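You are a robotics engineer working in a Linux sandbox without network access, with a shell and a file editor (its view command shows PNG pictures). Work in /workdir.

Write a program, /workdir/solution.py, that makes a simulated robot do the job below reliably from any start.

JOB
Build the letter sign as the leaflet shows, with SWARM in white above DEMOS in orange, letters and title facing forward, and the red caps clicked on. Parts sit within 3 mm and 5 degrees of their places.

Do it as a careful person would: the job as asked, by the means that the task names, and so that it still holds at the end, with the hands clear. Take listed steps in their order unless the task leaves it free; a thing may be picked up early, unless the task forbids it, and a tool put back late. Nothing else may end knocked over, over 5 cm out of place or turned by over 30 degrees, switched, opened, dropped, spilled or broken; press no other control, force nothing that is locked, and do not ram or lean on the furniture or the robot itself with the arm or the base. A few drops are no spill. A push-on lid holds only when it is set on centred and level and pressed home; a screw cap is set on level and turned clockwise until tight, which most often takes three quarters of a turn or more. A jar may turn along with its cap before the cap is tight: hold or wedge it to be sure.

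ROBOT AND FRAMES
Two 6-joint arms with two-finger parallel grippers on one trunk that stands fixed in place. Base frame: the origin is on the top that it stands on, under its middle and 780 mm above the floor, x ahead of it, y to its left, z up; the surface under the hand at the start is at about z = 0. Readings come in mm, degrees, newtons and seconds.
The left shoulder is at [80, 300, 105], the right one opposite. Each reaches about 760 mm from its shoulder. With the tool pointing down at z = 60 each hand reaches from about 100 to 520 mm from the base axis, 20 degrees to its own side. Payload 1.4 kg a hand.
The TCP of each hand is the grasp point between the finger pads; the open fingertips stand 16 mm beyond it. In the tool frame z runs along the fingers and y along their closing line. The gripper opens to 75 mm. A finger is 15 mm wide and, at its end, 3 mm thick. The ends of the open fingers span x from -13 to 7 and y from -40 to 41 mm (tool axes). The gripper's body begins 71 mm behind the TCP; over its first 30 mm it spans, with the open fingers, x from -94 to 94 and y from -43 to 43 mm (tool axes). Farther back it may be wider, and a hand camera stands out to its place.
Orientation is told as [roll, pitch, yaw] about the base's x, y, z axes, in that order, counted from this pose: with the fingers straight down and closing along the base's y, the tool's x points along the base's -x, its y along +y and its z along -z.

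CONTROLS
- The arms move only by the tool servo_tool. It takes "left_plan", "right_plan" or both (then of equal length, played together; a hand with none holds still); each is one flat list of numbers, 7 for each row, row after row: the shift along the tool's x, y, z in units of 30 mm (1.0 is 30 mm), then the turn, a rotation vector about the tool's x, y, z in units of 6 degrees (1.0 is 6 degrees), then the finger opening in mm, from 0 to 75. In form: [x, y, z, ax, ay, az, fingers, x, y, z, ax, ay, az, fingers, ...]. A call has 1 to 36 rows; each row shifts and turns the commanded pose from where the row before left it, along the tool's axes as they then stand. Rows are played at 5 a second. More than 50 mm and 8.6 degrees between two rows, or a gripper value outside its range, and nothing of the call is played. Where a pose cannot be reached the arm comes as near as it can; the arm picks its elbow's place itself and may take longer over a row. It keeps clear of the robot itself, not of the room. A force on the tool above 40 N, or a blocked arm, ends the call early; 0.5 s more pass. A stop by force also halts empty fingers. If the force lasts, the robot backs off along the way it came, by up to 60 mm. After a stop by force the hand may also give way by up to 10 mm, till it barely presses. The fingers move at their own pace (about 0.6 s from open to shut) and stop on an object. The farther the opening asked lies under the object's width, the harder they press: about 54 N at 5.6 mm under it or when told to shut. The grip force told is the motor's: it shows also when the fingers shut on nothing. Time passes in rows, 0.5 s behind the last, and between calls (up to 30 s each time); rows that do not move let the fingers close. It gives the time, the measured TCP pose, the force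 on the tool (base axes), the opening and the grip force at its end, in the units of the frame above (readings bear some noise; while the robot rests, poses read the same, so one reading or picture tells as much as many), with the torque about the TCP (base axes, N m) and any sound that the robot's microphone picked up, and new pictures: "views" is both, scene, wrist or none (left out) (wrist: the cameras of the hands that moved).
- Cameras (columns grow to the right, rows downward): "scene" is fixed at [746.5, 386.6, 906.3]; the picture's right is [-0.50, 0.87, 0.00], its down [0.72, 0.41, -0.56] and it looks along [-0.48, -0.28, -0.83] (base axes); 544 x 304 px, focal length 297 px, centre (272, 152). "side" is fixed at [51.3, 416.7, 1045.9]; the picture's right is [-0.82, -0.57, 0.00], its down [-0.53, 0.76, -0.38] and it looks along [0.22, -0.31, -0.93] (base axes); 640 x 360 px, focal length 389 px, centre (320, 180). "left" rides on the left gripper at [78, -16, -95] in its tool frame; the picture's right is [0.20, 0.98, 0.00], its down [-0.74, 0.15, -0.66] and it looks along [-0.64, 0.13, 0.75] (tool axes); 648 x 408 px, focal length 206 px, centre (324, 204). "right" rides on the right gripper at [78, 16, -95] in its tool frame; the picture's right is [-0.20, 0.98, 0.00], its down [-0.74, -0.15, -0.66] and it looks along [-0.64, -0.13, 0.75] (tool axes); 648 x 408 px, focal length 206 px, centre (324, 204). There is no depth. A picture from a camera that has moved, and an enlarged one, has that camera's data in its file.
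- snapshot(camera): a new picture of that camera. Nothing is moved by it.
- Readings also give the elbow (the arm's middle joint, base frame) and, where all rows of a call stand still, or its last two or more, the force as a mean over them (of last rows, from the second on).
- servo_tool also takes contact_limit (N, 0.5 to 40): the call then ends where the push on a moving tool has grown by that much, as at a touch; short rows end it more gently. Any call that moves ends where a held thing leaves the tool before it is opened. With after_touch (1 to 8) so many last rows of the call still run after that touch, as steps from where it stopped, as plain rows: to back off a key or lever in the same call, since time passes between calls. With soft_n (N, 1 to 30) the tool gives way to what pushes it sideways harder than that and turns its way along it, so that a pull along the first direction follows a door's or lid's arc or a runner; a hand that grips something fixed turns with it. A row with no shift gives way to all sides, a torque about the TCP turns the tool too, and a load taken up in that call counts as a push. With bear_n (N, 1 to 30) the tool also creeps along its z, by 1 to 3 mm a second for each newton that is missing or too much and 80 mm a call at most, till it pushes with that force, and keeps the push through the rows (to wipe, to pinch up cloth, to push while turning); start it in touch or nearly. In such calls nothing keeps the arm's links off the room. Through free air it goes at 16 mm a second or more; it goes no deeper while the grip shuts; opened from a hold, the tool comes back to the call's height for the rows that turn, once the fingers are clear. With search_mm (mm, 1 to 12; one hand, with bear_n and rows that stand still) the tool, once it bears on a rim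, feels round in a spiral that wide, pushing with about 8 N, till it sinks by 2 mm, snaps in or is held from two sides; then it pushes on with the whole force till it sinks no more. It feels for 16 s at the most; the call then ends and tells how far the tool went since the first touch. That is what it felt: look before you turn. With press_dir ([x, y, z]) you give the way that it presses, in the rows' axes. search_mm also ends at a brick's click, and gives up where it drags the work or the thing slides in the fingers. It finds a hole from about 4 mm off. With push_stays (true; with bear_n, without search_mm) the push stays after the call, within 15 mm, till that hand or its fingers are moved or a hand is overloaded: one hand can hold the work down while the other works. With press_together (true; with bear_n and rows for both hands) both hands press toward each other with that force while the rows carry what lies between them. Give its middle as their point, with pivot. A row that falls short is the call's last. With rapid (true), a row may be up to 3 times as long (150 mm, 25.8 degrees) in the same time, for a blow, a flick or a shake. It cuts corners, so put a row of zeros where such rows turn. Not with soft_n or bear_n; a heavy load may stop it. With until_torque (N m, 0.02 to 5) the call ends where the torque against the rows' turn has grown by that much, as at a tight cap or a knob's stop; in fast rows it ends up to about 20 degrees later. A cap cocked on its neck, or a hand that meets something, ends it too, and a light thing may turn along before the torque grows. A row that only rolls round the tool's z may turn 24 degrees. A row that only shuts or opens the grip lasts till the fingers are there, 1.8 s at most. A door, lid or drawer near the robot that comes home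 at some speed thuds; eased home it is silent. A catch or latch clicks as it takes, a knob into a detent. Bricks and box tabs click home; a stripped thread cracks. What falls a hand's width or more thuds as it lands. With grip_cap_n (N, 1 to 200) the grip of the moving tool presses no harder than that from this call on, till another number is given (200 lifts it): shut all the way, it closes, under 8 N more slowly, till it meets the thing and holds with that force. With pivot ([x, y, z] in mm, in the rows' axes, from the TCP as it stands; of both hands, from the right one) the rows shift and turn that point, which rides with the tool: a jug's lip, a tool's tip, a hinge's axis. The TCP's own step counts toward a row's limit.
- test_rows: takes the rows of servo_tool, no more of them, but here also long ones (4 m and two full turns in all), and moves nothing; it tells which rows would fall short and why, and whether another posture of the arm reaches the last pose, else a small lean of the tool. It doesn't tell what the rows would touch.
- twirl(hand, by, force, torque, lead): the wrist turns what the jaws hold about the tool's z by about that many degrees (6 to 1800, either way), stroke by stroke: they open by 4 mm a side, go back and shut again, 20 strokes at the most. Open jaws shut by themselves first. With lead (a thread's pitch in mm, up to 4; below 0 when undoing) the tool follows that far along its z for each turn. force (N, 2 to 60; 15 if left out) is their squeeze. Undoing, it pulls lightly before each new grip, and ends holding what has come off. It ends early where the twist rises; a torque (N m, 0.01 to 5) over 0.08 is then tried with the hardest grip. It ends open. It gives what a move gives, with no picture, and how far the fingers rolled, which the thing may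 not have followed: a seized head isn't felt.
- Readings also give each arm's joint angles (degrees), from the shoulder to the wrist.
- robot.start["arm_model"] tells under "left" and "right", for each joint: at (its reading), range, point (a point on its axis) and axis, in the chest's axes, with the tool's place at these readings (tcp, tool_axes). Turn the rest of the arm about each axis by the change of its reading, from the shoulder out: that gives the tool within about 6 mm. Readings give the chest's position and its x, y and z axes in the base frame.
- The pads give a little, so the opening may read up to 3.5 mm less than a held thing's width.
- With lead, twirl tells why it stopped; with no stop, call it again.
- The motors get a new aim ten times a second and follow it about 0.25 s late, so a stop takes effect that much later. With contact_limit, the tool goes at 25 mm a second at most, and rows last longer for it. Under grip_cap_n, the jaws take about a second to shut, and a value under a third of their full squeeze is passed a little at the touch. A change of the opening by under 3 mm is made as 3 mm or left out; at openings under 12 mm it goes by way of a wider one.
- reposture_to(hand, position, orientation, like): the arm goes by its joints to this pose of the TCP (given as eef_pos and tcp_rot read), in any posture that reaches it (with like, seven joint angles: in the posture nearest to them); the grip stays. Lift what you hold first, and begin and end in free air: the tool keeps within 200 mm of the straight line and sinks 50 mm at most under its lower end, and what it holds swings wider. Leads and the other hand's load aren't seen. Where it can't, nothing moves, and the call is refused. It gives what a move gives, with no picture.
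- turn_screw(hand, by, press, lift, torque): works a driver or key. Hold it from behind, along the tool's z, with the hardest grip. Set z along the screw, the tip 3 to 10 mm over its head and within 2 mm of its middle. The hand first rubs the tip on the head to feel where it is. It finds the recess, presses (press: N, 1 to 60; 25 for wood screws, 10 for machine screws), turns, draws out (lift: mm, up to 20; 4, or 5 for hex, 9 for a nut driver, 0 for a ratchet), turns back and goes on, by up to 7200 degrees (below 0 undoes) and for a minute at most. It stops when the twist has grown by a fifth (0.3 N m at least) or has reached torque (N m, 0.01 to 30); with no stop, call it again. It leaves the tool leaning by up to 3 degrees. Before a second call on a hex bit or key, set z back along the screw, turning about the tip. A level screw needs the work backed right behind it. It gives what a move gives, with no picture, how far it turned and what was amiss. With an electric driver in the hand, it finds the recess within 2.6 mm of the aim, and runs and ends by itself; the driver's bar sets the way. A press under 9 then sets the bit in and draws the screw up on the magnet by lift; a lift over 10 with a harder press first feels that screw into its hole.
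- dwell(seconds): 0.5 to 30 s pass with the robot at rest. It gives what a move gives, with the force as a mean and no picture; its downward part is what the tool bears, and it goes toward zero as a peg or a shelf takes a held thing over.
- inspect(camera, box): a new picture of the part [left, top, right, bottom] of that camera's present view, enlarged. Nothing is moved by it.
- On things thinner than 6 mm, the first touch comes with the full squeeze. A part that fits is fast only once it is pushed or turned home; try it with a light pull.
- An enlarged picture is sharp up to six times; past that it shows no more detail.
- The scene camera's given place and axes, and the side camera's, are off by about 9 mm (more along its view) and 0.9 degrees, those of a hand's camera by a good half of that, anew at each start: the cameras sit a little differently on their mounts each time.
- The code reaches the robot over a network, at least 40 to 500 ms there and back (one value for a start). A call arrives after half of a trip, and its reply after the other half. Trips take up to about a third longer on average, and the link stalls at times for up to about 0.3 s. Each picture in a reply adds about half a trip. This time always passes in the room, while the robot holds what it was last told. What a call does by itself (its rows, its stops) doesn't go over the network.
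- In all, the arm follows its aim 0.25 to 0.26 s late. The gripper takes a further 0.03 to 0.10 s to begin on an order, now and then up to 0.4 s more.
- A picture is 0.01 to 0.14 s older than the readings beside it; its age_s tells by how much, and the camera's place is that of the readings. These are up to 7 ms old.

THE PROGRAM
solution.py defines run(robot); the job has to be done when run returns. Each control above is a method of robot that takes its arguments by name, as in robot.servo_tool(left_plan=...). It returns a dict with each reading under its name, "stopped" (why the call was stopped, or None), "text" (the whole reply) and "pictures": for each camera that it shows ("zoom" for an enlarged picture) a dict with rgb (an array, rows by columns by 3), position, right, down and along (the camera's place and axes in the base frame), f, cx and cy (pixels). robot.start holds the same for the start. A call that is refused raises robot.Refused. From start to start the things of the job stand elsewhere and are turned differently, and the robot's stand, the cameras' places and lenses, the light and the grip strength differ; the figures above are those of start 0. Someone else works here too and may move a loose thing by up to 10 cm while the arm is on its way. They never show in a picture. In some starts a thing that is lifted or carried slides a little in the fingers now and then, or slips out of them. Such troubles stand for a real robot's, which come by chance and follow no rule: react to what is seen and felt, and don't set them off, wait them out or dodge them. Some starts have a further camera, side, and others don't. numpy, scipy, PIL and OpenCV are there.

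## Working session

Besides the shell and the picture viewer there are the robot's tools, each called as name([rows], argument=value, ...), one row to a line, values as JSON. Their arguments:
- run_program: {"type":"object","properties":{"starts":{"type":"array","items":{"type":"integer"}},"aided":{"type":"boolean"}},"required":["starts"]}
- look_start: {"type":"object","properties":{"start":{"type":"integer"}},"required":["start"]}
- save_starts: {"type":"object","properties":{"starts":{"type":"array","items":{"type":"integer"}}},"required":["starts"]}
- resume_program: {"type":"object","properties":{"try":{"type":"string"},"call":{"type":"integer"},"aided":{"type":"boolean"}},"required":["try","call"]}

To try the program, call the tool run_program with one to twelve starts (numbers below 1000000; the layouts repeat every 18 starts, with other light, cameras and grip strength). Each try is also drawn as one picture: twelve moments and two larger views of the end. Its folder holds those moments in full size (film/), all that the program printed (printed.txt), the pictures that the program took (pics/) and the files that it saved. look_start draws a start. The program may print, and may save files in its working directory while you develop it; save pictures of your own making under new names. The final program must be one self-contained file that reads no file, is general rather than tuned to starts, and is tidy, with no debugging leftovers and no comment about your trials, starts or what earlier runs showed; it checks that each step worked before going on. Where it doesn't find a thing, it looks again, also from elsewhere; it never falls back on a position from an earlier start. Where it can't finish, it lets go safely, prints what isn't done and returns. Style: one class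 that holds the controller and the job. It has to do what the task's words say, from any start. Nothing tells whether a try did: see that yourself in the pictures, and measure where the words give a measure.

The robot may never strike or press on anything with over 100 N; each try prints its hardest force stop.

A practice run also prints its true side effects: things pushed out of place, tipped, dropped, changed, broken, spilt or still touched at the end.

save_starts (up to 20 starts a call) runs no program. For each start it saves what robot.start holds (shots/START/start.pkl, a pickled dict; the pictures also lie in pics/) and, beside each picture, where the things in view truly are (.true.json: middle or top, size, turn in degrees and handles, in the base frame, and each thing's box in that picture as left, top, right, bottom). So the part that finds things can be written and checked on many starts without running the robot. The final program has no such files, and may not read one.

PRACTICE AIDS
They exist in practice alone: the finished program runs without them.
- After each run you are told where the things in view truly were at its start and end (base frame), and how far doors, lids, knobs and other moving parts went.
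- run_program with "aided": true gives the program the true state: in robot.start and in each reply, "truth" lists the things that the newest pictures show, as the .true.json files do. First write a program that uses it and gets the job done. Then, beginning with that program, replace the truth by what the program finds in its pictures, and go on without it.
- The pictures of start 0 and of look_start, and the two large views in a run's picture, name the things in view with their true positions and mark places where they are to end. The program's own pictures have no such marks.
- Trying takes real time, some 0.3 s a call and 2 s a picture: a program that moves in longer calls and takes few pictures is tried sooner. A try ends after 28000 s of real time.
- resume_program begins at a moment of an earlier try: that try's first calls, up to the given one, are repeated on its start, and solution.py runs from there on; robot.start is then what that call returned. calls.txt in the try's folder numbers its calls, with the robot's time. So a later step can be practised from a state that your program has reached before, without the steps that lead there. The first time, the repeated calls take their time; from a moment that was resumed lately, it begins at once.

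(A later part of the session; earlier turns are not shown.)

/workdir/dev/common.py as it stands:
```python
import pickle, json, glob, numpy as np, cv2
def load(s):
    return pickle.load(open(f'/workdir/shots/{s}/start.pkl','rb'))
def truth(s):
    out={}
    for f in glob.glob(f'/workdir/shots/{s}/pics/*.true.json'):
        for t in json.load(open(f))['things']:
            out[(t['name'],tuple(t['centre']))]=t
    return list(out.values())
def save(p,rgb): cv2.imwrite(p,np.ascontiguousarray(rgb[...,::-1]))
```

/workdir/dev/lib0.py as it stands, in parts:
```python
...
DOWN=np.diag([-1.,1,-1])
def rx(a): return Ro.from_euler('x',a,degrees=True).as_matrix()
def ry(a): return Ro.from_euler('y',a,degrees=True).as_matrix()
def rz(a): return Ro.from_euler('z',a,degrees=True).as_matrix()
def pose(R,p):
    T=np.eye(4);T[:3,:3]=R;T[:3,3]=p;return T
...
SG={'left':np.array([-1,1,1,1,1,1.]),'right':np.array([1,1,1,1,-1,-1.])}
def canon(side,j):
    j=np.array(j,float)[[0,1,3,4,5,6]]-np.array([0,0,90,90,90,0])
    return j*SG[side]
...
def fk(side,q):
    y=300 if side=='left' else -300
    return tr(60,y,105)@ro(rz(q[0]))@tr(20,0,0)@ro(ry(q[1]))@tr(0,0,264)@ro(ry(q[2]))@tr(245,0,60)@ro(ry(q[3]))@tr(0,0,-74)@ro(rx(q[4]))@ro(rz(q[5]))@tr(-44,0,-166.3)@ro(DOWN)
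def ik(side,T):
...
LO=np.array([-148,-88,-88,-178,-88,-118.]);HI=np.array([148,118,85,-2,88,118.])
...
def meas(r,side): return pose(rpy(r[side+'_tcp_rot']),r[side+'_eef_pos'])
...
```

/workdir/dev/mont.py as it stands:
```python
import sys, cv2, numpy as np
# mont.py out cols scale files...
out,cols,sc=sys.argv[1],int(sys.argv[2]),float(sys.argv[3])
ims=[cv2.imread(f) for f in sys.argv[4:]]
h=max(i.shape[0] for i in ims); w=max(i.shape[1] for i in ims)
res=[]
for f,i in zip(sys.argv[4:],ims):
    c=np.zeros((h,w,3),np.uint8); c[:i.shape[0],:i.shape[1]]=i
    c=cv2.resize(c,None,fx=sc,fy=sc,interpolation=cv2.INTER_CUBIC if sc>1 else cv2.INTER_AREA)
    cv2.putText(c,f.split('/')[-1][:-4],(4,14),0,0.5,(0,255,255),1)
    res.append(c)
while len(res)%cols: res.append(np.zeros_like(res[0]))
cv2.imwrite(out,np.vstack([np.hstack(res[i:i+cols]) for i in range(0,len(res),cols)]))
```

```bash
cd /workdir; cat runs/*start3/printed.txt | cut -c1-260
```

```text
/workdir/runs/003_start3 2
cpu 0.12975621223449707
zero t 1.0 meas-cmd [ 0.  -0.3  0. ] [-0.   0.  -0.1] dq [-0.08 -0.03  0.08 -0.05  0.   -0.02] F [0.0, 0.1, 0.0] None fk [0.14 0.16 0.17] real 0.59
zero t 1.8 meas-cmd [ 0.  -0.3  0. ] [-0.   0.  -0.1] dq [-0.08 -0.03  0.08 -0.05  0.   -0.02] F [0.2, 0.2, -0.1] None fk [0.14 0.16 0.17] real 0.49
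zero t 2.7 meas-cmd [ 0.  -0.3  0. ] [-0.   0.  -0.1] dq [-0.08 -0.03  0.08 -0.05  0.   -0.02] F [-0.2, -0.4, -0.5] None fk [0.14 0.16 0.17] real 0.50
(-100, -100, 20) t 4.2 meas-cmd [ 3.7 -0.7 -0.4] [-0.1  0.2 -0.1] dq [ 0.14  0.99 -0.99  0.15 -0.14 -0.34] F [2.5, -1.5, 0.7] None fk [-0.07  0.16  0.03] real 0.93
(0, 0, -20) t 5.1 meas-cmd [ 0.4 -0.4 -0.6] [ 0.2  0.9 -0.2] dq [ 0.04  0.97 -0.71  0.69 -0.14 -0.24] F [2.0, 0.3, 0.9] None fk [ 0.11 -0.24  0.34] real 0.58
(0, 0, 20) t 5.9 meas-cmd [ 0.3 -0.2 -6.1] [ 0.1  0.8 -0.2] dq [ 0.04  0.79  0.71 -0.65 -0.14 -0.24] F [0.1, 0.0, -1.6] None fk [ 0.19 -0.11  0.28] real 0.79
(1, 0, 0) t 6.8 meas-cmd [ 0.9 -1.  -4.9] [ 0.   0.4 -0.2] dq [-0.03  0.59  0.54 -0.67 -0.14 -0.18] F [-0.8, -1.2, -0.9] None fk [ 0.24 -0.34  0.03] real 0.60
(1, 0, 0) t 7.7 meas-cmd [ 1.2 -0.4 -3.9] [-0.1  0.2  0. ] dq [ 0.11  0.38  0.58 -0.8  -0.14 -0.11] F [0.2, -0.7, 0.7] None fk [ 0.01 -0.16  0.37] real 0.61
(1, 0, 0) t 8.5 meas-cmd [-0.2 -0.9 -3.4] [-0.1  0.2 -0.1] dq [-0.05  0.17  0.61 -0.63 -0.14 -0.05] F [-1.3, 0.0, -0.6] None fk [-0.19 -0.25 -0.01] real 0.58
(1, 0, 0) t 9.4 meas-cmd [ 0.  -1.  -2.3] [-0.2  0.  -0.1] dq [-0.12 -0.03  0.54 -0.56 -0.14  0.02] F [-0.3, 0.8, -0.4] None fk [ 0.25 -0.07 -0.09] real 0.54
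(1, 0, 0) t 10.3 meas-cmd [-0.6 -0.9 -2.2] [-0.2 -0.1  0. ] dq [-0.08 -0.24  0.78 -0.68 -0.14  0.08] F [-0.6, -0.1, -1.1] None fk [ 0.07 -0.25  0.09] real 0.57
(1, 0, 0) t 11.2 meas-cmd [-0.5 -0.8 -1.3] [-0.3 -0.3  0. ] dq [-0.04 -0.35  0.71 -0.71 -0.14  0.14] F [-0.5, 0.0, -0.7] None fk [-0.21 -0.15  0.31] real 0.76
(-1, 0, 0) t 12.0 meas-cmd [ 0.1 -1.8 -1.3] [-0.3 -0.3 -0.1] dq [-0.18 -0.24  0.48 -0.68 -0.14  0.08] F [-1.0, 0.2, -1.8] None fk [-0.19 -0.31 -0.12] real 0.58
(-1, 0, 0) t 12.9 meas-cmd [ 1.3 -1.7 -1.2] [-0.3 -0.4 -0.1] dq [-0.12 -0.03  0.24 -0.66 -0.14  0.02] F [0.6, 0.9, -0.2] None fk [ 0.01 -0.21 -0.02] real 0.73
(-1, 0, 0) t 13.8 meas-cmd [ 2.2 -1.7 -1.3] [-0.3 -0.3 -0.1] dq [-0.05  0.17  0.01 -0.63 -0.14 -0.05] F [-0.3, 0.4, -0.7] None fk [-0.09 -0.21 -0.12] real 0.60
(-1, 0, 0) t 14.7 meas-cmd [ 3.3 -1.3 -1.2] [-0.3 -0.3  0. ] dq [ 0.11  0.38 -0.22 -0.5  -0.14 -0.11] F [-1.2, 0.0, 0.3] None fk [ 0.22 -0.38 -0.09] real 0.62
(-1, 0, 0) t 15.5 meas-cmd [ 4.  -1.6 -0.9] [-0.3 -0.3 -0.1] dq [ 0.07  0.59 -0.46 -0.57 -0.14 -0.18] F [1.4, -0.3, 0.1] None fk [-0.29 -0.11  0.28] real 0.59
(-1, 0, 0) t 16.4 meas-cmd [ 4.5 -1.7 -1.1] [-0.3 -0.3 -0.2] dq [ 0.04  0.79 -0.59 -0.55 -0.14 -0.24] F [1.1, -0.1, -0.6] None fk [-0.22  0.07  0.45] real 0.73
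(-1, 0, 0) t 17.3 meas-cmd [ 4.1 -1.1 -1.8] [-0.2 -0.1 -0.1] dq [ 0.1   0.8  -0.62 -0.42 -0.14 -0.31] F [1.9, 0.4, 0.3] None fk [-0.37  0.22 -0.44] real 0.61
(-1, 0, 0) t 18.1 meas-cmd [ 4.6 -1.2 -1.9] [-0.2  0.  -0.1] dq [ 0.17  0.91 -0.65 -0.4  -0.14 -0.27] F [1.6, -0.3, 0.7] None fk [-0.06 -0.1  -0.23] real 0.64
(0, 1, 0) t 19.0 meas-cmd [ 2.9 -1.  -2. ] [-0.1  0.1  0. ] dq [ 0.09  0.68 -0.33 -0.39 -0.14 -0.09] F [0.9, -0.2, 0.0] None fk [-0.27  0.07 -0.12] real 0.60
(0, 1, 0) t 19.9 meas-cmd [ 2.8 -2.4 -2. ] [-0.1  0.  -0.1] dq [-0.19  0.75 -0.41 -0.39 -0.14  0.09] F [-0.2, 0.1, 0.3] None fk [-0.18  0.09 -0.12] real 0.61
(0, 1, 0) t 20.7 meas-cmd [ 3.1 -2.5 -2.1] [-0.1  0.1  0.1] dq [-0.07  0.83 -0.39 -0.38 -0.14  0.17] F [0.7, -1.2, -0.1] None fk [-0.05 -0.48  0.15] real 0.60
(0, 1, 0) t 21.6 meas-cmd [ 2.6 -3.  -1.8] [-0.2 -0.   0.1] dq [-0.25  0.7  -0.27 -0.38 -0.14  0.35] F [0.9, -1.4, 0.9] None fk [ 0.31 -0.29  0.34] real 0.76
(0, 1, 0) t 22.5 meas-cmd [ 2.6 -3.8 -1.9] [-0.1  0.1  0.1] dq [-0.43  0.77 -0.45 -0.37 -0.14  0.43] F [1.0, -0.5, 0.2] None fk [-0.07 -0.03 -0.13] real 0.62
(0, 1, 0) t 23.4 meas-cmd [ 3.  -3.  -1.7] [-0.1 -0.   0.1] dq [-0.31  0.84 -0.43 -0.37 -0.14  0.31] F [1.1, -0.7, -0.1] None fk [0.17 0.15 0.44] real 0.62
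(0, 1, 0) t 24.2 meas-cmd [ 2.2 -3.8 -1.8] [-0.1 -0.   0.1] dq [-0.49  0.71 -0.41 -0.36 -0.14  0.59] F [1.1, -1.0, 0.6] None fk [-0.15  0.26 -0.13] real 0.61
(0, 1, 0) t 25.1 meas-cmd [ 2.5 -3.8 -1.7] [-0.2 -0.   0. ] dq [-0.48  0.68 -0.39 -0.36 -0.14  0.48] F [1.5, -0.9, 0.8] None fk [ 0.22  0.04 -0.07] real 0.64
(0, -1, 0) t 26.0 meas-cmd [ 2.5 -2.8 -1.8] [-0.1 -0.   0. ] dq [-0.29  0.61 -0.31 -0.36 -0.14  0.29] F [0.5, -1.0, 0.6] None fk [ 0.22  0.04 -0.17] real 0.59
(0, -1, 0) t 26.9 meas-cmd [ 2.4 -2.1 -1.8] [-0.1 -0.   0. ] dq [-0.11  0.54 -0.23 -0.37 -0.14  0.11] F [1.1, 0.0, -0.5] None fk [ 0.12 -0.26 -0.17] real 0.76
(0, -1, 0) t 27.7 meas-cmd [ 2.  -1.7 -1.8] [-0.2  0.  -0.1] dq [-0.13  0.47 -0.15 -0.37 -0.14  0.03] F [1.0, -0.2, 0.7] None fk [ 0.08  0.05 -0.18] real 0.62
(0, -1, 0) t 28.6 meas-cmd [ 1.8 -1.  -1.8] [-0.1  0.  -0.2] dq [ 0.05  0.4  -0.17 -0.38 -0.14 -0.15] F [0.4, 0.5, 0.3] None fk [-0.5  -0.11 -0.54] real 0.61
(0, -1, 0) t 29.5 meas-cmd [ 1.7 -0.3 -1.6] [-0.1  0.  -0.1] dq [ 0.13  0.43 -0.09 -0.38 -0.14 -0.23] F [0.2, -0.2, -0.4] None fk [-0.47  0.1   0.07] real 0.60
(0, -1, 0) t 30.3 meas-cmd [ 1.6  0.4 -1.5] [-0.2  0.  -0.1] dq [ 0.21  0.25 -0.01 -0.39 -0.14 -0.31] F [-0.2, 0.4, 0.4] None fk [-0.34  0.27 -0.25] real 0.60
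(0, -1, 0) t 31.2 meas-cmd [ 1.3  0.  -1.4] [-0.2  0.  -0.1] dq [ 0.09  0.28  0.07 -0.39 -0.14 -0.29] F [0.6, 0.8, -0.2] None fk [-0.15  0.29  0.27] real 0.61
(0, -1, 0) t 32.1 meas-cmd [ 1.  -0.1 -1.7] [-0.2  0.  -0.1] dq [ 0.07  0.21  0.15 -0.4  -0.14 -0.17] F [-0.2, 0.6, 0.1] None fk [-0.08  0.26 -0.03] real 0.75
(0, 0, 1) t 33.0 meas-cmd [ 0.7  0.1 -2.4] [-0.1  0.1 -0.1] dq [ 0.17  0.2   0.39 -0.43 -0.14 -0.17] F [-0.3, 0.5, -1.4] None fk [ 0.22 -0.25  0.12] real 0.61
(0, 0, 1) t 33.8 meas-cmd [ 0.7  0.  -3.3] [-0.1  0.1 -0.1] dq [ 0.17  0.19  0.53 -0.65 -0.14 -0.17] F [0.2, 0.8, -0.9] None fk [-0.16 -0.21 -0.15] real 0.59
(0, 0, 1) t 34.7 meas-cmd [ 1.2  0.  -2.6] [-0.2  0.  -0.1] dq [ 0.17  0.18  0.46 -0.68 -0.14 -0.17] F [0.0, 0.8, -0.5] None fk [-0.01 -0.08  0.31] real 0.61
(0, 0, 1) t 35.6 meas-cmd [ 1.2 -0.3 -2.3] [-0.2  0.  -0.1] dq [ 0.07  0.17  0.4  -0.61 -0.14 -0.17] F [-1.2, 0.3, -0.5] None fk [0.22 0.02 0.29] real 0.62
(0, 0, 1) t 36.4 meas-cmd [ 1.3 -0.4 -3.3] [-0.2  0.  -0.1] dq [ 0.07  0.16  0.64 -0.84 -0.14 -0.17] F [-1.5, 0.3, -0.8] None fk [ 0.32 -0.08  0.29] real 0.61
(0, 0, 1) t 37.3 meas-cmd [ 1.3 -0.2 -2. ] [-0.2 -0.1 -0.1] dq [ 0.17  0.15  0.28 -0.57 -0.14 -0.17] F [-0.3, 0.1, -0.5] None fk [-0.15 -0.19  0.02] real 0.76
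(0, 0, 1) t 38.2 meas-cmd [ 1.9 -0.2 -2. ] [-0.2 -0.2  0. ] dq [ 0.17  0.13  0.23 -0.7  -0.14 -0.17] F [-0.9, 0.8, -1.3] None fk [-0.27  0.07 -0.16] real 0.56
(0, 0, 1) t 39.0 meas-cmd [ 1.3  0.  -2.4] [-0.2 -0.1 -0.1] dq [ 0.07  0.12  0.37 -0.63 -0.14 -0.17] F [-1.2, 0.3, -0.4] None fk [ 0.12  0.39 -0.14] real 0.60
(0, 0, -1) t 39.9 meas-cmd [ 1.4 -0.1 -1.3] [-0.2 -0.1 -0.1] dq [ 0.07  0.13  0.13 -0.4  -0.14 -0.17] F [-0.6, -0.1, -0.6] None fk [ 0.22  0.29 -0.04] real 0.53
(0, 0, -1) t 40.8 meas-cmd [ 1.6 -0.1 -0.4] [-0.2 -0.2 -0.1] dq [ 0.17  0.15 -0.12 -0.27 -0.14 -0.17] F [-0.6, -0.1, -0.2] None fk [-0.16  0.02 -0.07] real 0.52
(0, 0, -1) t 41.7 meas-cmd [ 1.7 -0.2  0.6] [-0.2 -0.2 -0.1] dq [ 0.07  0.16 -0.36 -0.04 -0.14 -0.17] F [-0.1, -0.5, -0.3] None fk [ 0.13  0.34 -0.07] real 0.56
(0, 0, -1) t 42.5 meas-cmd [ 1.9 -0.2  1.6] [-0.2 -0.2 -0.1] dq [ 0.07  0.17 -0.6   0.09 -0.14 -0.17] F [1.0, -0.1, 1.2] None fk [-0.06  0.48  0.  ] real 0.69
(0, 0, -1) t 43.4 meas-cmd [ 1.8 -0.2  2.4] [-0.2 -0.2 -0.1] dq [ 0.07  0.18 -0.74  0.32 -0.14 -0.17] F [0.0, 0.3, 0.7] None fk [0.21 0.34 0.17] real 0.56
(0, 0, -1) t 44.3 meas-cmd [0.6 0.  2.4] [-0.1  0.  -0.1] dq [ 0.07  0.19 -0.67  0.55 -0.14 -0.17] F [0.8, 0.1, 0.2] None fk [0.12 0.14 0.28] real 0.56
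(0, 0, -1) t 45.1 meas-cmd [-0.3  0.1  2.1] [-0.1  0.3 -0.1] dq [ 0.07  0.2  -0.61  0.67 -0.14 -0.17] F [1.0, 0.1, 1.1] None fk [-0.05 -0.03  0.15] real 0.55
(0, 0, -1) t 46.0 meas-cmd [-1.   0.8  2.6] [-0.   0.4 -0. ] dq [ 0.17  0.11 -0.65  0.9  -0.14 -0.17] F [1.8, -0.8, 1.6] None fk [-0.13 -0.04 -0.04] real 0.63
(0, 0, 0) t 46.9 meas-cmd [-1.2  0.4  2.5] [-0.   0.4 -0. ] dq [ 0.07  0.21 -0.65  0.9  -0.14 -0.07] F [0.1, 0.6, 0.9] None fk [-0.2   0.07  0.28] real 0.61
(0, 0, 0) t 47.8 meas-cmd [-1.3  0.4  2.5] [ 0.   0.5 -0.1] dq [ 0.07  0.21 -0.65  0.9  -0.14 -0.07] F [0.3, -0.2, 1.0] None fk [-0.3   0.07  0.28] real 0.73
(30, 0, 0) t 48.6 meas-cmd [-3.  -1.5  1.7] [-0.2 -0.1  0. ] dq [-0.33 -0.68  0.39  0.12 -0.14  0.33] F [-1.6, 1.2, -1.8] None fk [ 0.05 -0.08 -0.13] real 0.56
(-30, 0, 0) t 49.5 meas-cmd [ 1.1  0.5 -0.8] [ 0.1  0.8 -0. ] dq [ 0.27  0.91 -0.65  0.6  -0.14 -0.27] F [1.6, -0.8, 0.1] None fk [ 0.19 -0.25  0.12] real 0.63
(0, 30, 0) t 50.4 meas-cmd [-1.7 -3.   0. ] [ 0.1  0.9 -0.1] dq [-0.58  0.65 -0.47  0.81 -0.15  0.58] F [2.1, -0.7, 1.0] None fk [ 0.28 -0.04  0.19] real 0.61
(0, -30, 0) t 51.2 meas-cmd [-4.2  2.2  2.1] [-0.1  0.2  0. ] dq [ 0.17 -0.79  0.45  0.5  -0.14 -0.17] F [-1.7, 0.5, -1.0] None fk [-0.27  0.25  0.08] real 0.60
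(0, 0, -30) t 52.1 meas-cmd [-1.   1.5  5.8] [-0.3 -0.4  0. ] dq [ 0.27 -0.86 -0.48  0.8  -0.14 -0.27] F [-1.0, -0.2, 1.1] None fk [-0.18  0.13 -0.16] real 0.66
(0, 0, 30) t 53.0 meas-cmd [-0.6  1.6  1. ] [-0.3 -0.3  0. ] dq [ 0.27 -0.59  0.35 -0.2  -0.14 -0.27] F [-0.8, 0.8, -0.3] None fk [-0.1   0.34 -0.07] real 0.72
time: 53.0
left_eef_pos: [296.2, 196.1, 136.9]
left_tcp_rot: [-1.0, 0.0, 0.0]
left_force: [-0.8, 0.8, -0.3]
left_moment: [-0.04, 0.02, -0.03]
left_opening: 74.9
left_finger_force: 0.1
left_joint angles: [19.9, 5.5, 0.0, 96.1, 78.0, 89.1, 19.9]
left_elbow: [103.0, 285.0, 368.0]
right_eef_pos: [398.8, -295.1, 120.7]
right_tcp_rot: [0.6, 1.1, -0.3]
right_force: [0.4, 0.2, -0.5]
right_moment: [0.04, 0.01, -0.01]
right_opening: 74.9
right_finger_force: 0.0
right_joint angles: [0.4, 26.0, 0.0, 73.6, 81.4, 89.4, 0.7]
right_elbow: [196.1, -299.0, 342.1]
left joints allow a turn about the tool's z of: [150.0, -100.0]
chest position: [-0.1, -0.2, 105.0]
chest axes: [[1.0, 0.0, 0.0], [0.0, 1.0, 0.0], [0.0, 0.0, 1.0]]
dwell t 56.7 meas-cmd [-0.3  1.1  1. ] [-0.3 -0.4  0. ] dq [ 0.27 -0.59  0.35 -0.3  -0.14 -0.27] F [-1.4, -0.1, -0.6] None fk [-0.19 -0.02  0.  ] real 2.01
snap 0.5625748634338379
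insp 0.5564846992492676
snap 0.4205782413482666
zero30 t 64.1 meas-cmd [0.  0.8 1.2] [-0.3 -0.5  0. ] dq [ 0.17 -0.59  0.25 -0.2  -0.14 -0.27] F [-0.9, 0.4, -0.3] None fk [ 0.31  0.09 -0.24] real 4.19
wrist t 64.9 meas-cmd [0.  0.8 1.2] [-0.3 -0.5  0. ] dq [ 0.17 -0.59  0.25 -0.2  -0.14 -0.27] F [-0.8, 0.7, -1.3] None fk [ 0.31  0.09 -0.24] real 1.24
dict_keys(['left'])
{'stopped': None, 'text': 'left hand would fall short: row 1 (row 1: joint 4 at its end (1 is at the shoulder); short by 110.0 mm and 0.0 degrees; no clear posture reaches the last pose from here; it does with the tool turned by [0.0, -30.0, 0.0] degrees about
```

```bash
cd /workdir/dev; cat >> lib0.py <<'E'
def step_row(P,Q,grip):
    d=np.linalg.inv(P)@Q
    return [float(x) for x in list(d[:3,3]/30)+list(Ro.from_matrix(d[:3,:3]).as_rotvec(degrees=True)/6)+[grip]]
def jrows(side,qa,qb,grip,step=45,rot=8):
    for n in range(1,200):
        Ts=[fk(side,qa+(qb-qa)*i/n) for i in range(n+1)]
        rs=[step_row(Ts[i],Ts[i+1],grip) for i in range(n)]
        a=np.array(rs)
        if np.linalg.norm(a[:,:3],axis=1).max()*30<step and np.linalg.norm(a[:,3:6],axis=1).max()*6<rot: return rs
def project(p,X):
    d=np.asarray(X,float)-p['position']; z=d@p['along']
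    return np.stack([p['cx']+p['f']*(d@p['right'])/z,p['cy']+p['f']*(d@p['down'])/z],-1),z
def slim(r): return {k:(v if k!='pictures' else {c:{a:b for a,b in p.items() if a!='rgb'} for c,p in v.items()}) for k,v in r.items()}
E
cat > e2.py <<'E'
def run(robot):
    rng=np.random.default_rng(int(robot.start['pictures']['scene']['position'][0])%1000)
    truth=robot.start['truth']
    Q={s:canon(s,robot.start[s+'_joint angles']) for s in SG}
    Q={s:ik(s,meas(robot.start,s)) for s in SG}
    log=[]; n=[0]
    def call(name,**k):
        r=getattr(robot,name)(**k); n[0]+=1; return r
    def go(s,q,views='none',grip=75):
        rs=jrows(s,Q[s],q,grip,90,20)+[[0]*6+[grip]]*2
        r=call('servo_tool',**{s+'_plan':sum(rs,[])},views=views,rapid=True); Q[s]=q
        if r['stopped'] or 'short' in r['text']: print(r['stopped'],r['text'][-300:])
        return r
    park={'left':np.array([50,-10,0,-40,0,0.]),'right':np.array([-50,-10,0,-40,0,0.])}
    for s in SG: go(s,Q[s]+[0,-15,-5,10,0,0]); go(s,park[s])
    r=call('snapshot',camera='scene'); log.append((n[0],'scene',None,None,slim(r)))
    r=call('snapshot',camera='side'); log.append((n[0],'side',None,None,slim(r)))
    b=[t for t in truth if t['name']=='sign base'][0]['centre']
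    for cam in ('scene','side'):
      for dy in (-290,-100,100,290):
        uv,z=project(robot.start['pictures'][cam],[340,b[1]+dy,20]); w=robot.start['pictures'][cam]['f']*200/z
        try:
            r=call('inspect',camera=cam,box=[int(uv[0]-w),int(uv[1]-w*.56),int(uv[0]+w),int(uv[1]+w*.56)]); log.append((n[0],cam,None,None,slim(r)))
        except robot.Refused as e: print(e)
    for s in SG:
        k=0
        while k<30:
            sg=1 if s=='left' else -1
            p=[rng.uniform(130,380),b[1]+sg*rng.uniform(-120,330),rng.uniform(125,190)]
            R=rx(rng.normal()*15)@ry(rng.normal()*15)@rz(rng.uniform(-150,150))@DOWN
            T=pose(R,p); q=ik(s,T)
            if q is None or (q<LO+3).any() or (q>HI-3).any(): continue
            if min(fk(s,Q[s]+(q-Q[s])*a)[2,3] for a in np.linspace(0,1,10))<120: continue
            if max(fk(s,Q[s]+(q-Q[s])*a)[0,3] for a in np.linspace(0,1,10))>400: continue
            c=T@[78,-16*sg,-95,1]; al=R@[-.64,.13*sg,.75]; dn=R@[-.74,.15*sg,-.66]
            mid=al-0.45*dn; hit=c[:3]+mid*(-c[2]/mid[2])
            if not(230<hit[0]<450 and abs(hit[1]-b[1])<330): continue
            r=go(s,q,'wrist'); k+=1
            log.append((n[0],s,q,slim(r),slim(r)))
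            pic=r['pictures'][s]
            cand=[]
            for t in truth:
                X=np.array(t['centre'])
                if t['name'] in('sign base','letter rail'): X=X+[0,rng.choice([-150,0,150]),0]
                uv,z=project(pic,X)
                if z>0 and 60<uv[0]<590 and 30<uv[1]<170 and z<260: cand.append((uv,z))
            if cand:
                uv,z=cand[rng.integers(len(cand))]; w=np.clip(206*75/z,54,130)
                r2=call('inspect',camera=s,box=[max(0,int(uv[0]-w)),max(0,int(uv[1]-w*.63)),min(648,int(uv[0]+w)),int(uv[1]+w*.63)]); log.append((n[0],s,q,slim(r),slim(r2)))
        go(s,np.array([Q[s][0],-10,0,-60,0,0])); go(s,park[s])
    pickle.dump(log,open('log.pkl','wb'))
E
cat lib0.py e2.py > ../solution.py
```

```text
(no output)
```

run_program(starts=[3,10], aided=true)

```text
start 3: the program ran to its end; ended at 160 s after 129 calls; force stops 0; side effects: none; picture: runs/004_start3/film.png
truly, at the start (base frame, mm): sign base middle [281.0, 82.0, 28.0], turned -90.0 degrees; title block middle [214.0, -131.0, 20.0], turned 25.0 degrees; letter rail middle [394.0, 82.0, 14.0], turned -90.0 degrees; letter rail middle [463.0, 82.0, 14.0], turned -90.0 degrees; square riser middle [457.0, -168.0, 55.0], turned -90.0 degrees; square riser middle [457.0, -243.0, 55.0], turned -90.0 degrees; sign letter s middle [254.0, -193.0, 32.0], turned -170.0 degrees; sign letter w middle [317.0, 412.0, 32.0], turned -90.0 degrees; sign letter a middle [340.0, -218.0, 32.0], turned -134.0 degrees; sign letter r middle [252.0, 327.0, 32.0], turned -90.0 degrees; sign letter m middle [382.0, 412.0, 32.0], turned -90.0 degrees; sign letter d middle [317.0, 327.0, 32.0], turned -90.0 degrees; sign letter e middle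 [252.0, -253.0, 32.0], turned -90.0 degrees; sign letter m middle [217.0, 401.0, 32.0], turned -137.0 degrees; sign letter o middle [401.0, -245.0, 32.0], turned -97.0 degrees; sign letter s middle [382.0, 327.0, 32.0], turned -90.0 degrees
truly, at the end (base frame, mm): sign base middle [281.0, 82.0, 28.0], turned -90.0 degrees; title block middle [214.0, -131.0, 20.0], turned 25.0 degrees; letter rail middle [394.0, 82.0, 14.0], turned -90.0 degrees; letter rail middle [463.0, 82.0, 14.0], turned -90.0 degrees; square riser middle [457.0, -168.0, 55.0], turned -90.0 degrees; square riser middle [457.0, -243.0, 55.0], turned -90.0 degrees; sign letter s middle [254.0, -193.0, 32.0], turned -170.0 degrees; sign letter w middle [317.0, 412.0, 32.0], turned -90.0 degrees; sign letter a middle [340.0, -218.0, 32.0], turned -134.0 degrees; sign letter r middle [252.0, 327.0, 32.0], turned -90.0 degrees; sign letter m middle [382.0, 412.0, 32.0], turned -90.0 degrees; sign letter d middle [317.0, 327.0, 32.0], turned -90.0 degrees; sign letter e middle [252.0, -253.0, 32.0], turned -90.0 degrees; sign letter m middle [217.0, 401.0, 32.0], turned -137.0 degrees; sign letter o middle [401.0, -245.0, 32.0], turned -97.0 degrees; sign letter s middle [382.0, 327.0, 32.0], turned -90.0 degrees
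None ht_opening: 74.9
right_finger_force: 0.0
right_joint angles: [0.5, 26.0, 0.0, 73.7, 81.4, 89.4, 0.7]
right_elbow: [196.1, -299.0, 342.1]
left joints allow a turn about the tool's z of: [120.0, -120.0]
chest position: [-0.1, -0.2, 105.0]
chest axes: [[1.0, 0.0, 0.0], [0.0, 1.0, 0.0], [0.0, 0.0, 1.0]]
None  of reach, approached as far as the arm can: row 2 (row 2: joint 4 at its end (1 is at the shoulder); short by 33.0 mm and 3.0 degrees)
right joints allow a turn about the tool's z of: [120.0, -120.0]
chest position: [-0.1, -0.2, 105.0]
chest axes: [[1.0, 0.0, 0.0], [0.0, 1.0, 0.0], [0.0, 0.0, 1.0]]

start 10: the program ran to its end; ended at 186 s after 125 calls; force stops 0; side effects: none; picture: runs/004_start10/film.png
truly, at the start (base frame, mm): sign base middle [281.0, -18.0, 28.0], turned -90.0 degrees; title block middle [247.0, -263.0, 20.0], turned -90.0 degrees; letter rail middle [394.0, -18.0, 14.0], turned -90.0 degrees; letter rail middle [463.0, -18.0, 14.0], turned -90.0 degrees; square riser middle [457.0, -268.0, 55.0], turned -90.0 degrees; square riser middle [457.0, -343.0, 55.0], turned -90.0 degrees; sign letter s middle [330.0, -246.0, 32.0], turned 56.0 degrees; sign letter w middle [325.0, 245.0, 32.0], turned -78.0 degrees; sign letter a middle [396.0, -286.0, 32.0], turned 7.0 degrees; sign letter r middle [259.0, 245.0, 32.0], turned -131.0 degrees; sign letter m middle [382.0, 312.0, 32.0], turned -90.0 degrees; sign letter d middle [324.0, 193.0, 32.0], turned 179.0 degrees; sign letter e middle [201.0, -341.0, 30.0], turned -43.0 degrees; sign letter m middle [298.0, 311.0, 32.0], turned 133.0 degrees; sign letter o middle [317.0, -348.0, 32.0], turned -90.0 degrees; sign letter s middle [406.0, 247.0, 32.0],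 turned -87.0 degrees
truly, at the end (base frame, mm): sign base middle [281.0, -18.0, 28.0], turned -90.0 degrees; title block middle [247.0, -263.0, 20.0], turned -90.0 degrees; letter rail middle [394.0, -18.0, 14.0], turned -90.0 degrees; letter rail middle [463.0, -18.0, 14.0], turned -90.0 degrees; square riser middle [457.0, -268.0, 55.0], turned -90.0 degrees; square riser middle [457.0, -343.0, 55.0], turned -90.0 degrees; sign letter s middle [330.0, -246.0, 32.0], turned 56.0 degrees; sign letter w middle [325.0, 245.0, 32.0], turned -78.0 degrees; sign letter a middle [396.0, -286.0, 32.0], turned 7.0 degrees; sign letter r middle [259.0, 245.0, 32.0], turned -131.0 degrees; sign letter m middle [382.0, 312.0, 32.0], turned -90.0 degrees; sign letter d middle [324.0, 193.0, 32.0], turned 179.0 degrees; sign letter e middle [201.0, -341.0, 30.0], turned -43.0 degrees; sign letter m middle [298.0, 311.0, 32.0], turned 133.0 degrees; sign letter o middle [317.0, -348.0, 32.0], turned -90.0 degrees; sign letter s middle [406.0, 247.0, 32.0], turned -87.0 degrees
None t of reach, approached as far as the arm can: row 2 (row 2: joint 4 at its end (1 is at the shoulder); short by 46.0 mm and 4.0 degrees)
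right joints allow a turn about the tool's z of: [120.0, -120.0]
chest position: [-0.0, 0.0, 105.2]
chest axes: [[1.0, 0.0, 0.0], [0.0, 1.0, 0.0], [0.0, 0.0, 1.0]]
```

```bash
cd /workdir; ls runs; ls -la --time-style=full-iso runs/00[45]*/
```

```text
002_start1
003_start3
004_start10
004_start3
runs/004_start10/:
total 2056
drwxr-xr-x 4 agent agent    4096 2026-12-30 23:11:10.521115506 +0000 .
drwxr-xr-x 6 agent agent    4096 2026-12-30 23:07:48.133106969 +0000 ..
-rw-r--r-- 1 agent agent    2517 1970-01-01 00:00:00.000000000 +0000 calls.txt
drwxr-xr-x 2 agent agent    4096 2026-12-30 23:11:10.473115504 +0000 film
-rw-r--r-- 1 agent agent 1579121 1970-01-01 00:00:00.000000000 +0000 film.png
-rw-r--r-- 1 agent agent  479844 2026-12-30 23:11:02.381115162 +0000 log.pkl
drwxr-xr-x 2 agent agent   12288 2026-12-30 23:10:58.077043924 +0000 pics
-rw-r--r-- 1 agent agent     306 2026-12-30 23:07:52.354900065 +0000 printed.txt
-rw-r--r-- 1 agent agent    6091 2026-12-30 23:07:47.377676565 +0000 solution.py

runs/004_start3/:
total 2048
drwxr-xr-x 4 agent agent    4096 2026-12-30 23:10:50.541114663 +0000 .
drwxr-xr-x 6 agent agent    4096 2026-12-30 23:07:48.133106969 +0000 ..
-rw-r--r-- 1 agent agent    2582 1970-01-01 00:00:00.000000000 +0000 calls.txt
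drwxr-xr-x 2 agent agent    4096 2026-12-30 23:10:50.525114662 +0000 film
-rw-r--r-- 1 agent agent 1557018 1970-01-01 00:00:00.000000000 +0000 film.png
-rw-r--r-- 1 agent agent  492713 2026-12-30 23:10:42.789114336 +0000 log.pkl
drwxr-xr-x 2 agent agent   12288 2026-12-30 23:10:38.886442168 +0000 pics
-rw-r--r-- 1 agent agent     612 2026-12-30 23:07:52.070857172 +0000 printed.txt
-rw-r--r-- 1 agent agent    6091 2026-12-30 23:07:48.136787928 +0000 solution.py
```

```bash
cd /workdir; ls runs/004_start3/pics/*.png | xargs -n1 basename | tr '\n' ' '; cat runs/004_start3/printed.txt | grep -v "^right_\|chest"; python3 dev/mont.py v/a.png 4 0.75 $(ls runs/004_start3/pics/*.png | sed -n '15,42p')
```

```text
000_left.png 000_right.png 000_scene.png 000_side.png 006_scene.png 007_side.png 008_zoom.png 009_zoom.png 010_zoom.png 011_zoom.png 012_zoom.png 013_zoom.png 014_zoom.png 015_zoom.png 016_left.png 017_zoom.png 018_left.png 020_zoom.png 021_left.png 022_zoom.png 023_left.png 024_zoom.png 025_left.png 027_zoom.png 028_left.png 029_zoom.png 030_left.png 031_zoom.png 032_left.png 034_left.png 035_zoom.png 036_left.png 038_zoom.png 039_left.png 040_zoom.png 041_left.png 042_left.png 044_zoom.png 045_left.png 046_zoom.png 047_left.png 049_zoom.png 050_left.png 051_zoom.png 052_left.png 053_zoom.png 054_left.png 056_zoom.png 057_left.png 058_zoom.png 059_left.png 061_zoom.png 062_left.png 063_zoom.png 064_left.png 066_left.png 067_zoom.png 068_left.png 069_left.png 071_zoom.png 072_left.png 073_left.png 075_zoom.png 076_left.png 077_left.png 079_zoom.png 080_left.png 081_zoom.png 085_right.png 086_zoom.png 087_right.png 089_zoom.png 090_right.png 091_zoom.png 092_right.png 093_zoom.png 094_right.png 096_zoom.png 097_right.png 098_zoom.png 099_right.png 101_zoom.png 102_right.png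 103_zoom.png 104_right.png 105_zoom.png 106_right.png 108_zoom.png 109_right.png 110_zoom.png 111_right.png 112_zoom.png 113_right.png 115_right.png 116_zoom.png 117_right.png 118_right.png 120_zoom.png 121_right.png 122_zoom.png 123_right.png 124_zoom.png 125_right.png 127_zoom.png 128_right.png 129_zoom.png 130_right.png 131_zoom.png 132_right.png 133_zoom.png 134_right.png 136_zoom.png 137_right.png 138_zoom.png 139_right.png 140_zoom.png 141_right.png 142_zoom.png 143_right.png 145_right.png 146_zoom.png 147_right.png 148_zoom.png 149_right.png 150_zoom.png None ht_opening: 74.9
left joints allow a turn about the tool's z of: [120.0, -120.0]
None  of reach, approached as far as the arm can: row 2 (row 2: joint 4 at its end (1 is at the shoulder); short by 33.0 mm and 3.0 degrees)
right joints allow a turn about the tool's z of: [120.0, -120.0]
```

View /workdir/v/a.png

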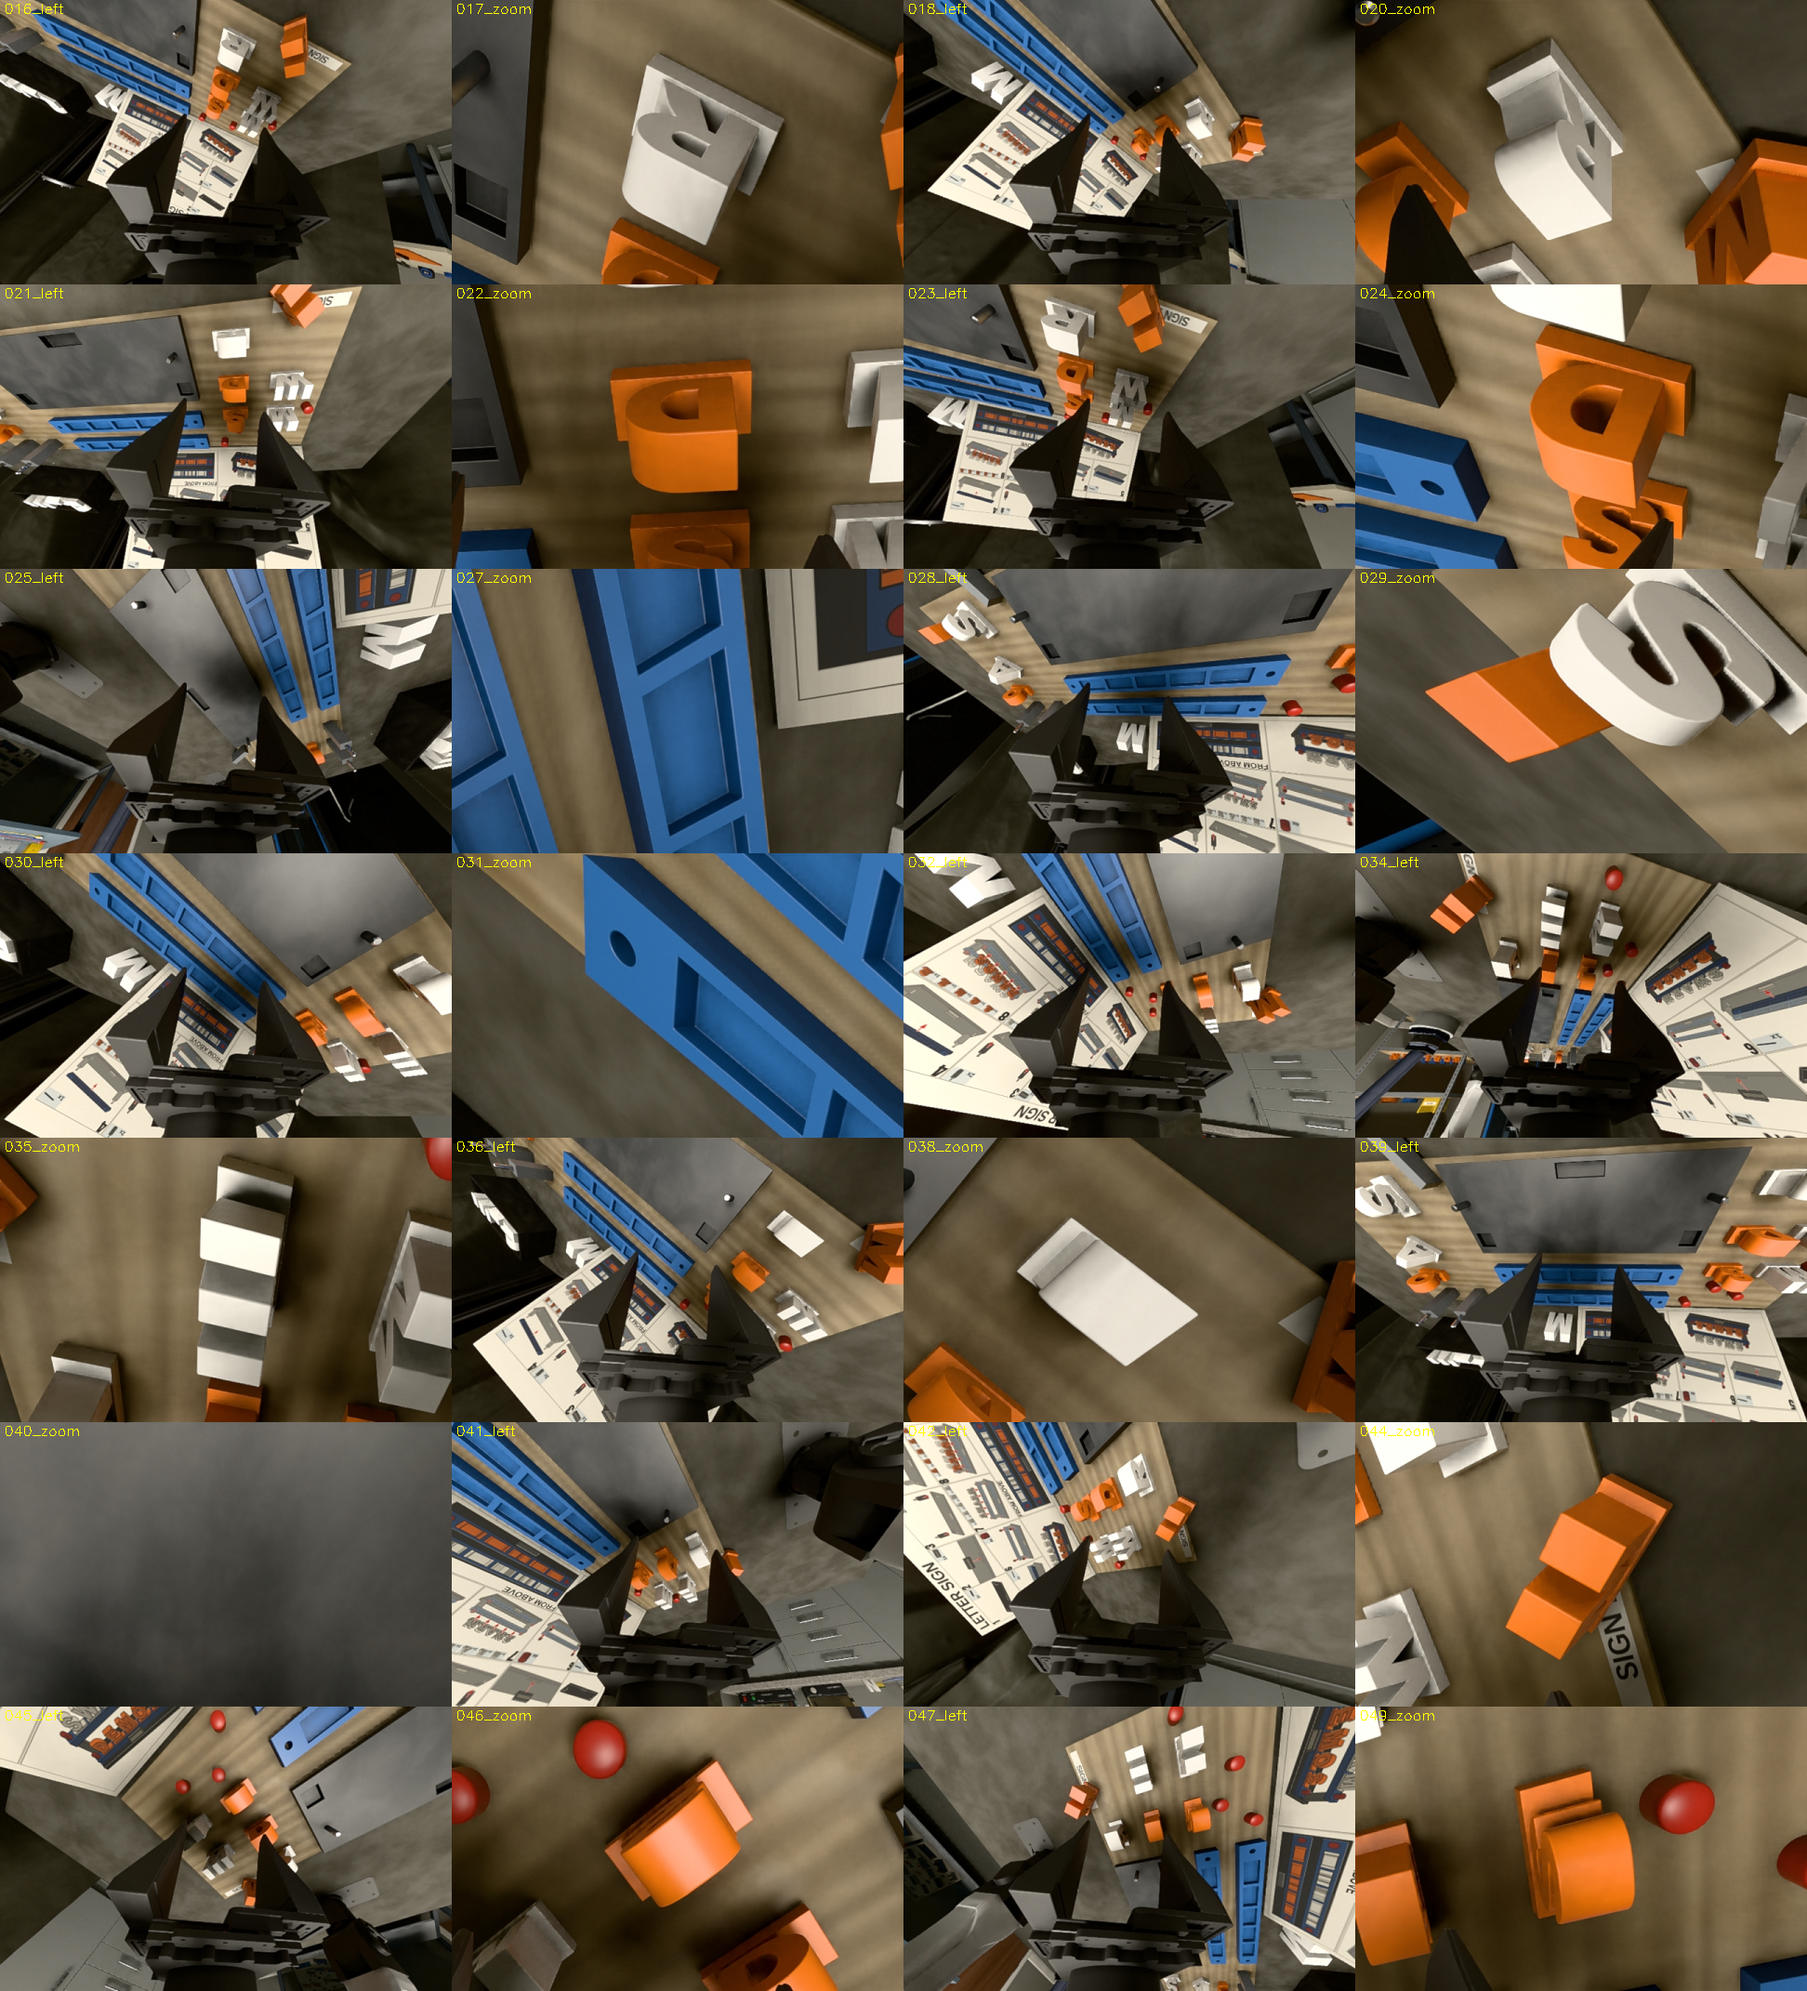

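```bash
cd /workdir/dev; cat >> common.py <<'E'
def pic(path):
    path=path[:-4] if path.endswith('.png') else path
    p=json.load(open(path+'.json'))
    for k in('position','right','down','along'): p[k]=np.array(p[k],float)
    p['rgb']=cv2.imread(path+'.png')[...,::-1].copy(); return p
def rectify(p,o,u,v,w,h,res):
    a,b=np.meshgrid(np.arange(0,w,res),np.arange(0,h,res))
    X=np.array(o)+a[...,None]*np.array(u)+b[...,None]*np.array(v)-p['position']
    z=X@p['along']
    return cv2.remap(p['rgb'],(p['cx']-.5+p['f']*(X@p['right'])/z).astype('f4'),(p['cy']-.5+p['f']*(X@p['down'])/z).astype('f4'),cv2.INTER_CUBIC)
E
python3 -c "
from common import *
p=pic('../runs/002_start1/pics/008_zoom')
im=rectify(p,[510,400,22],[0,-1,0],[-1,0,0],440,330,0.25)
for x in range(0,440,20): cv2.line(im,(x*4,0),(x*4,12),(255,255,0),1); cv2.putText(im,str(400-x),(x*4,24),0,0.4,(255,255,0),1)
for x in range(0,330,20): cv2.line(im,(0,x*4),(12,x*4),(255,255,0),1); cv2.putText(im,str(510-x),(14,x*4),0,0.4,(255,255,0),1)
save('../v/a.png',im)
"
```

```text
(no output)
```

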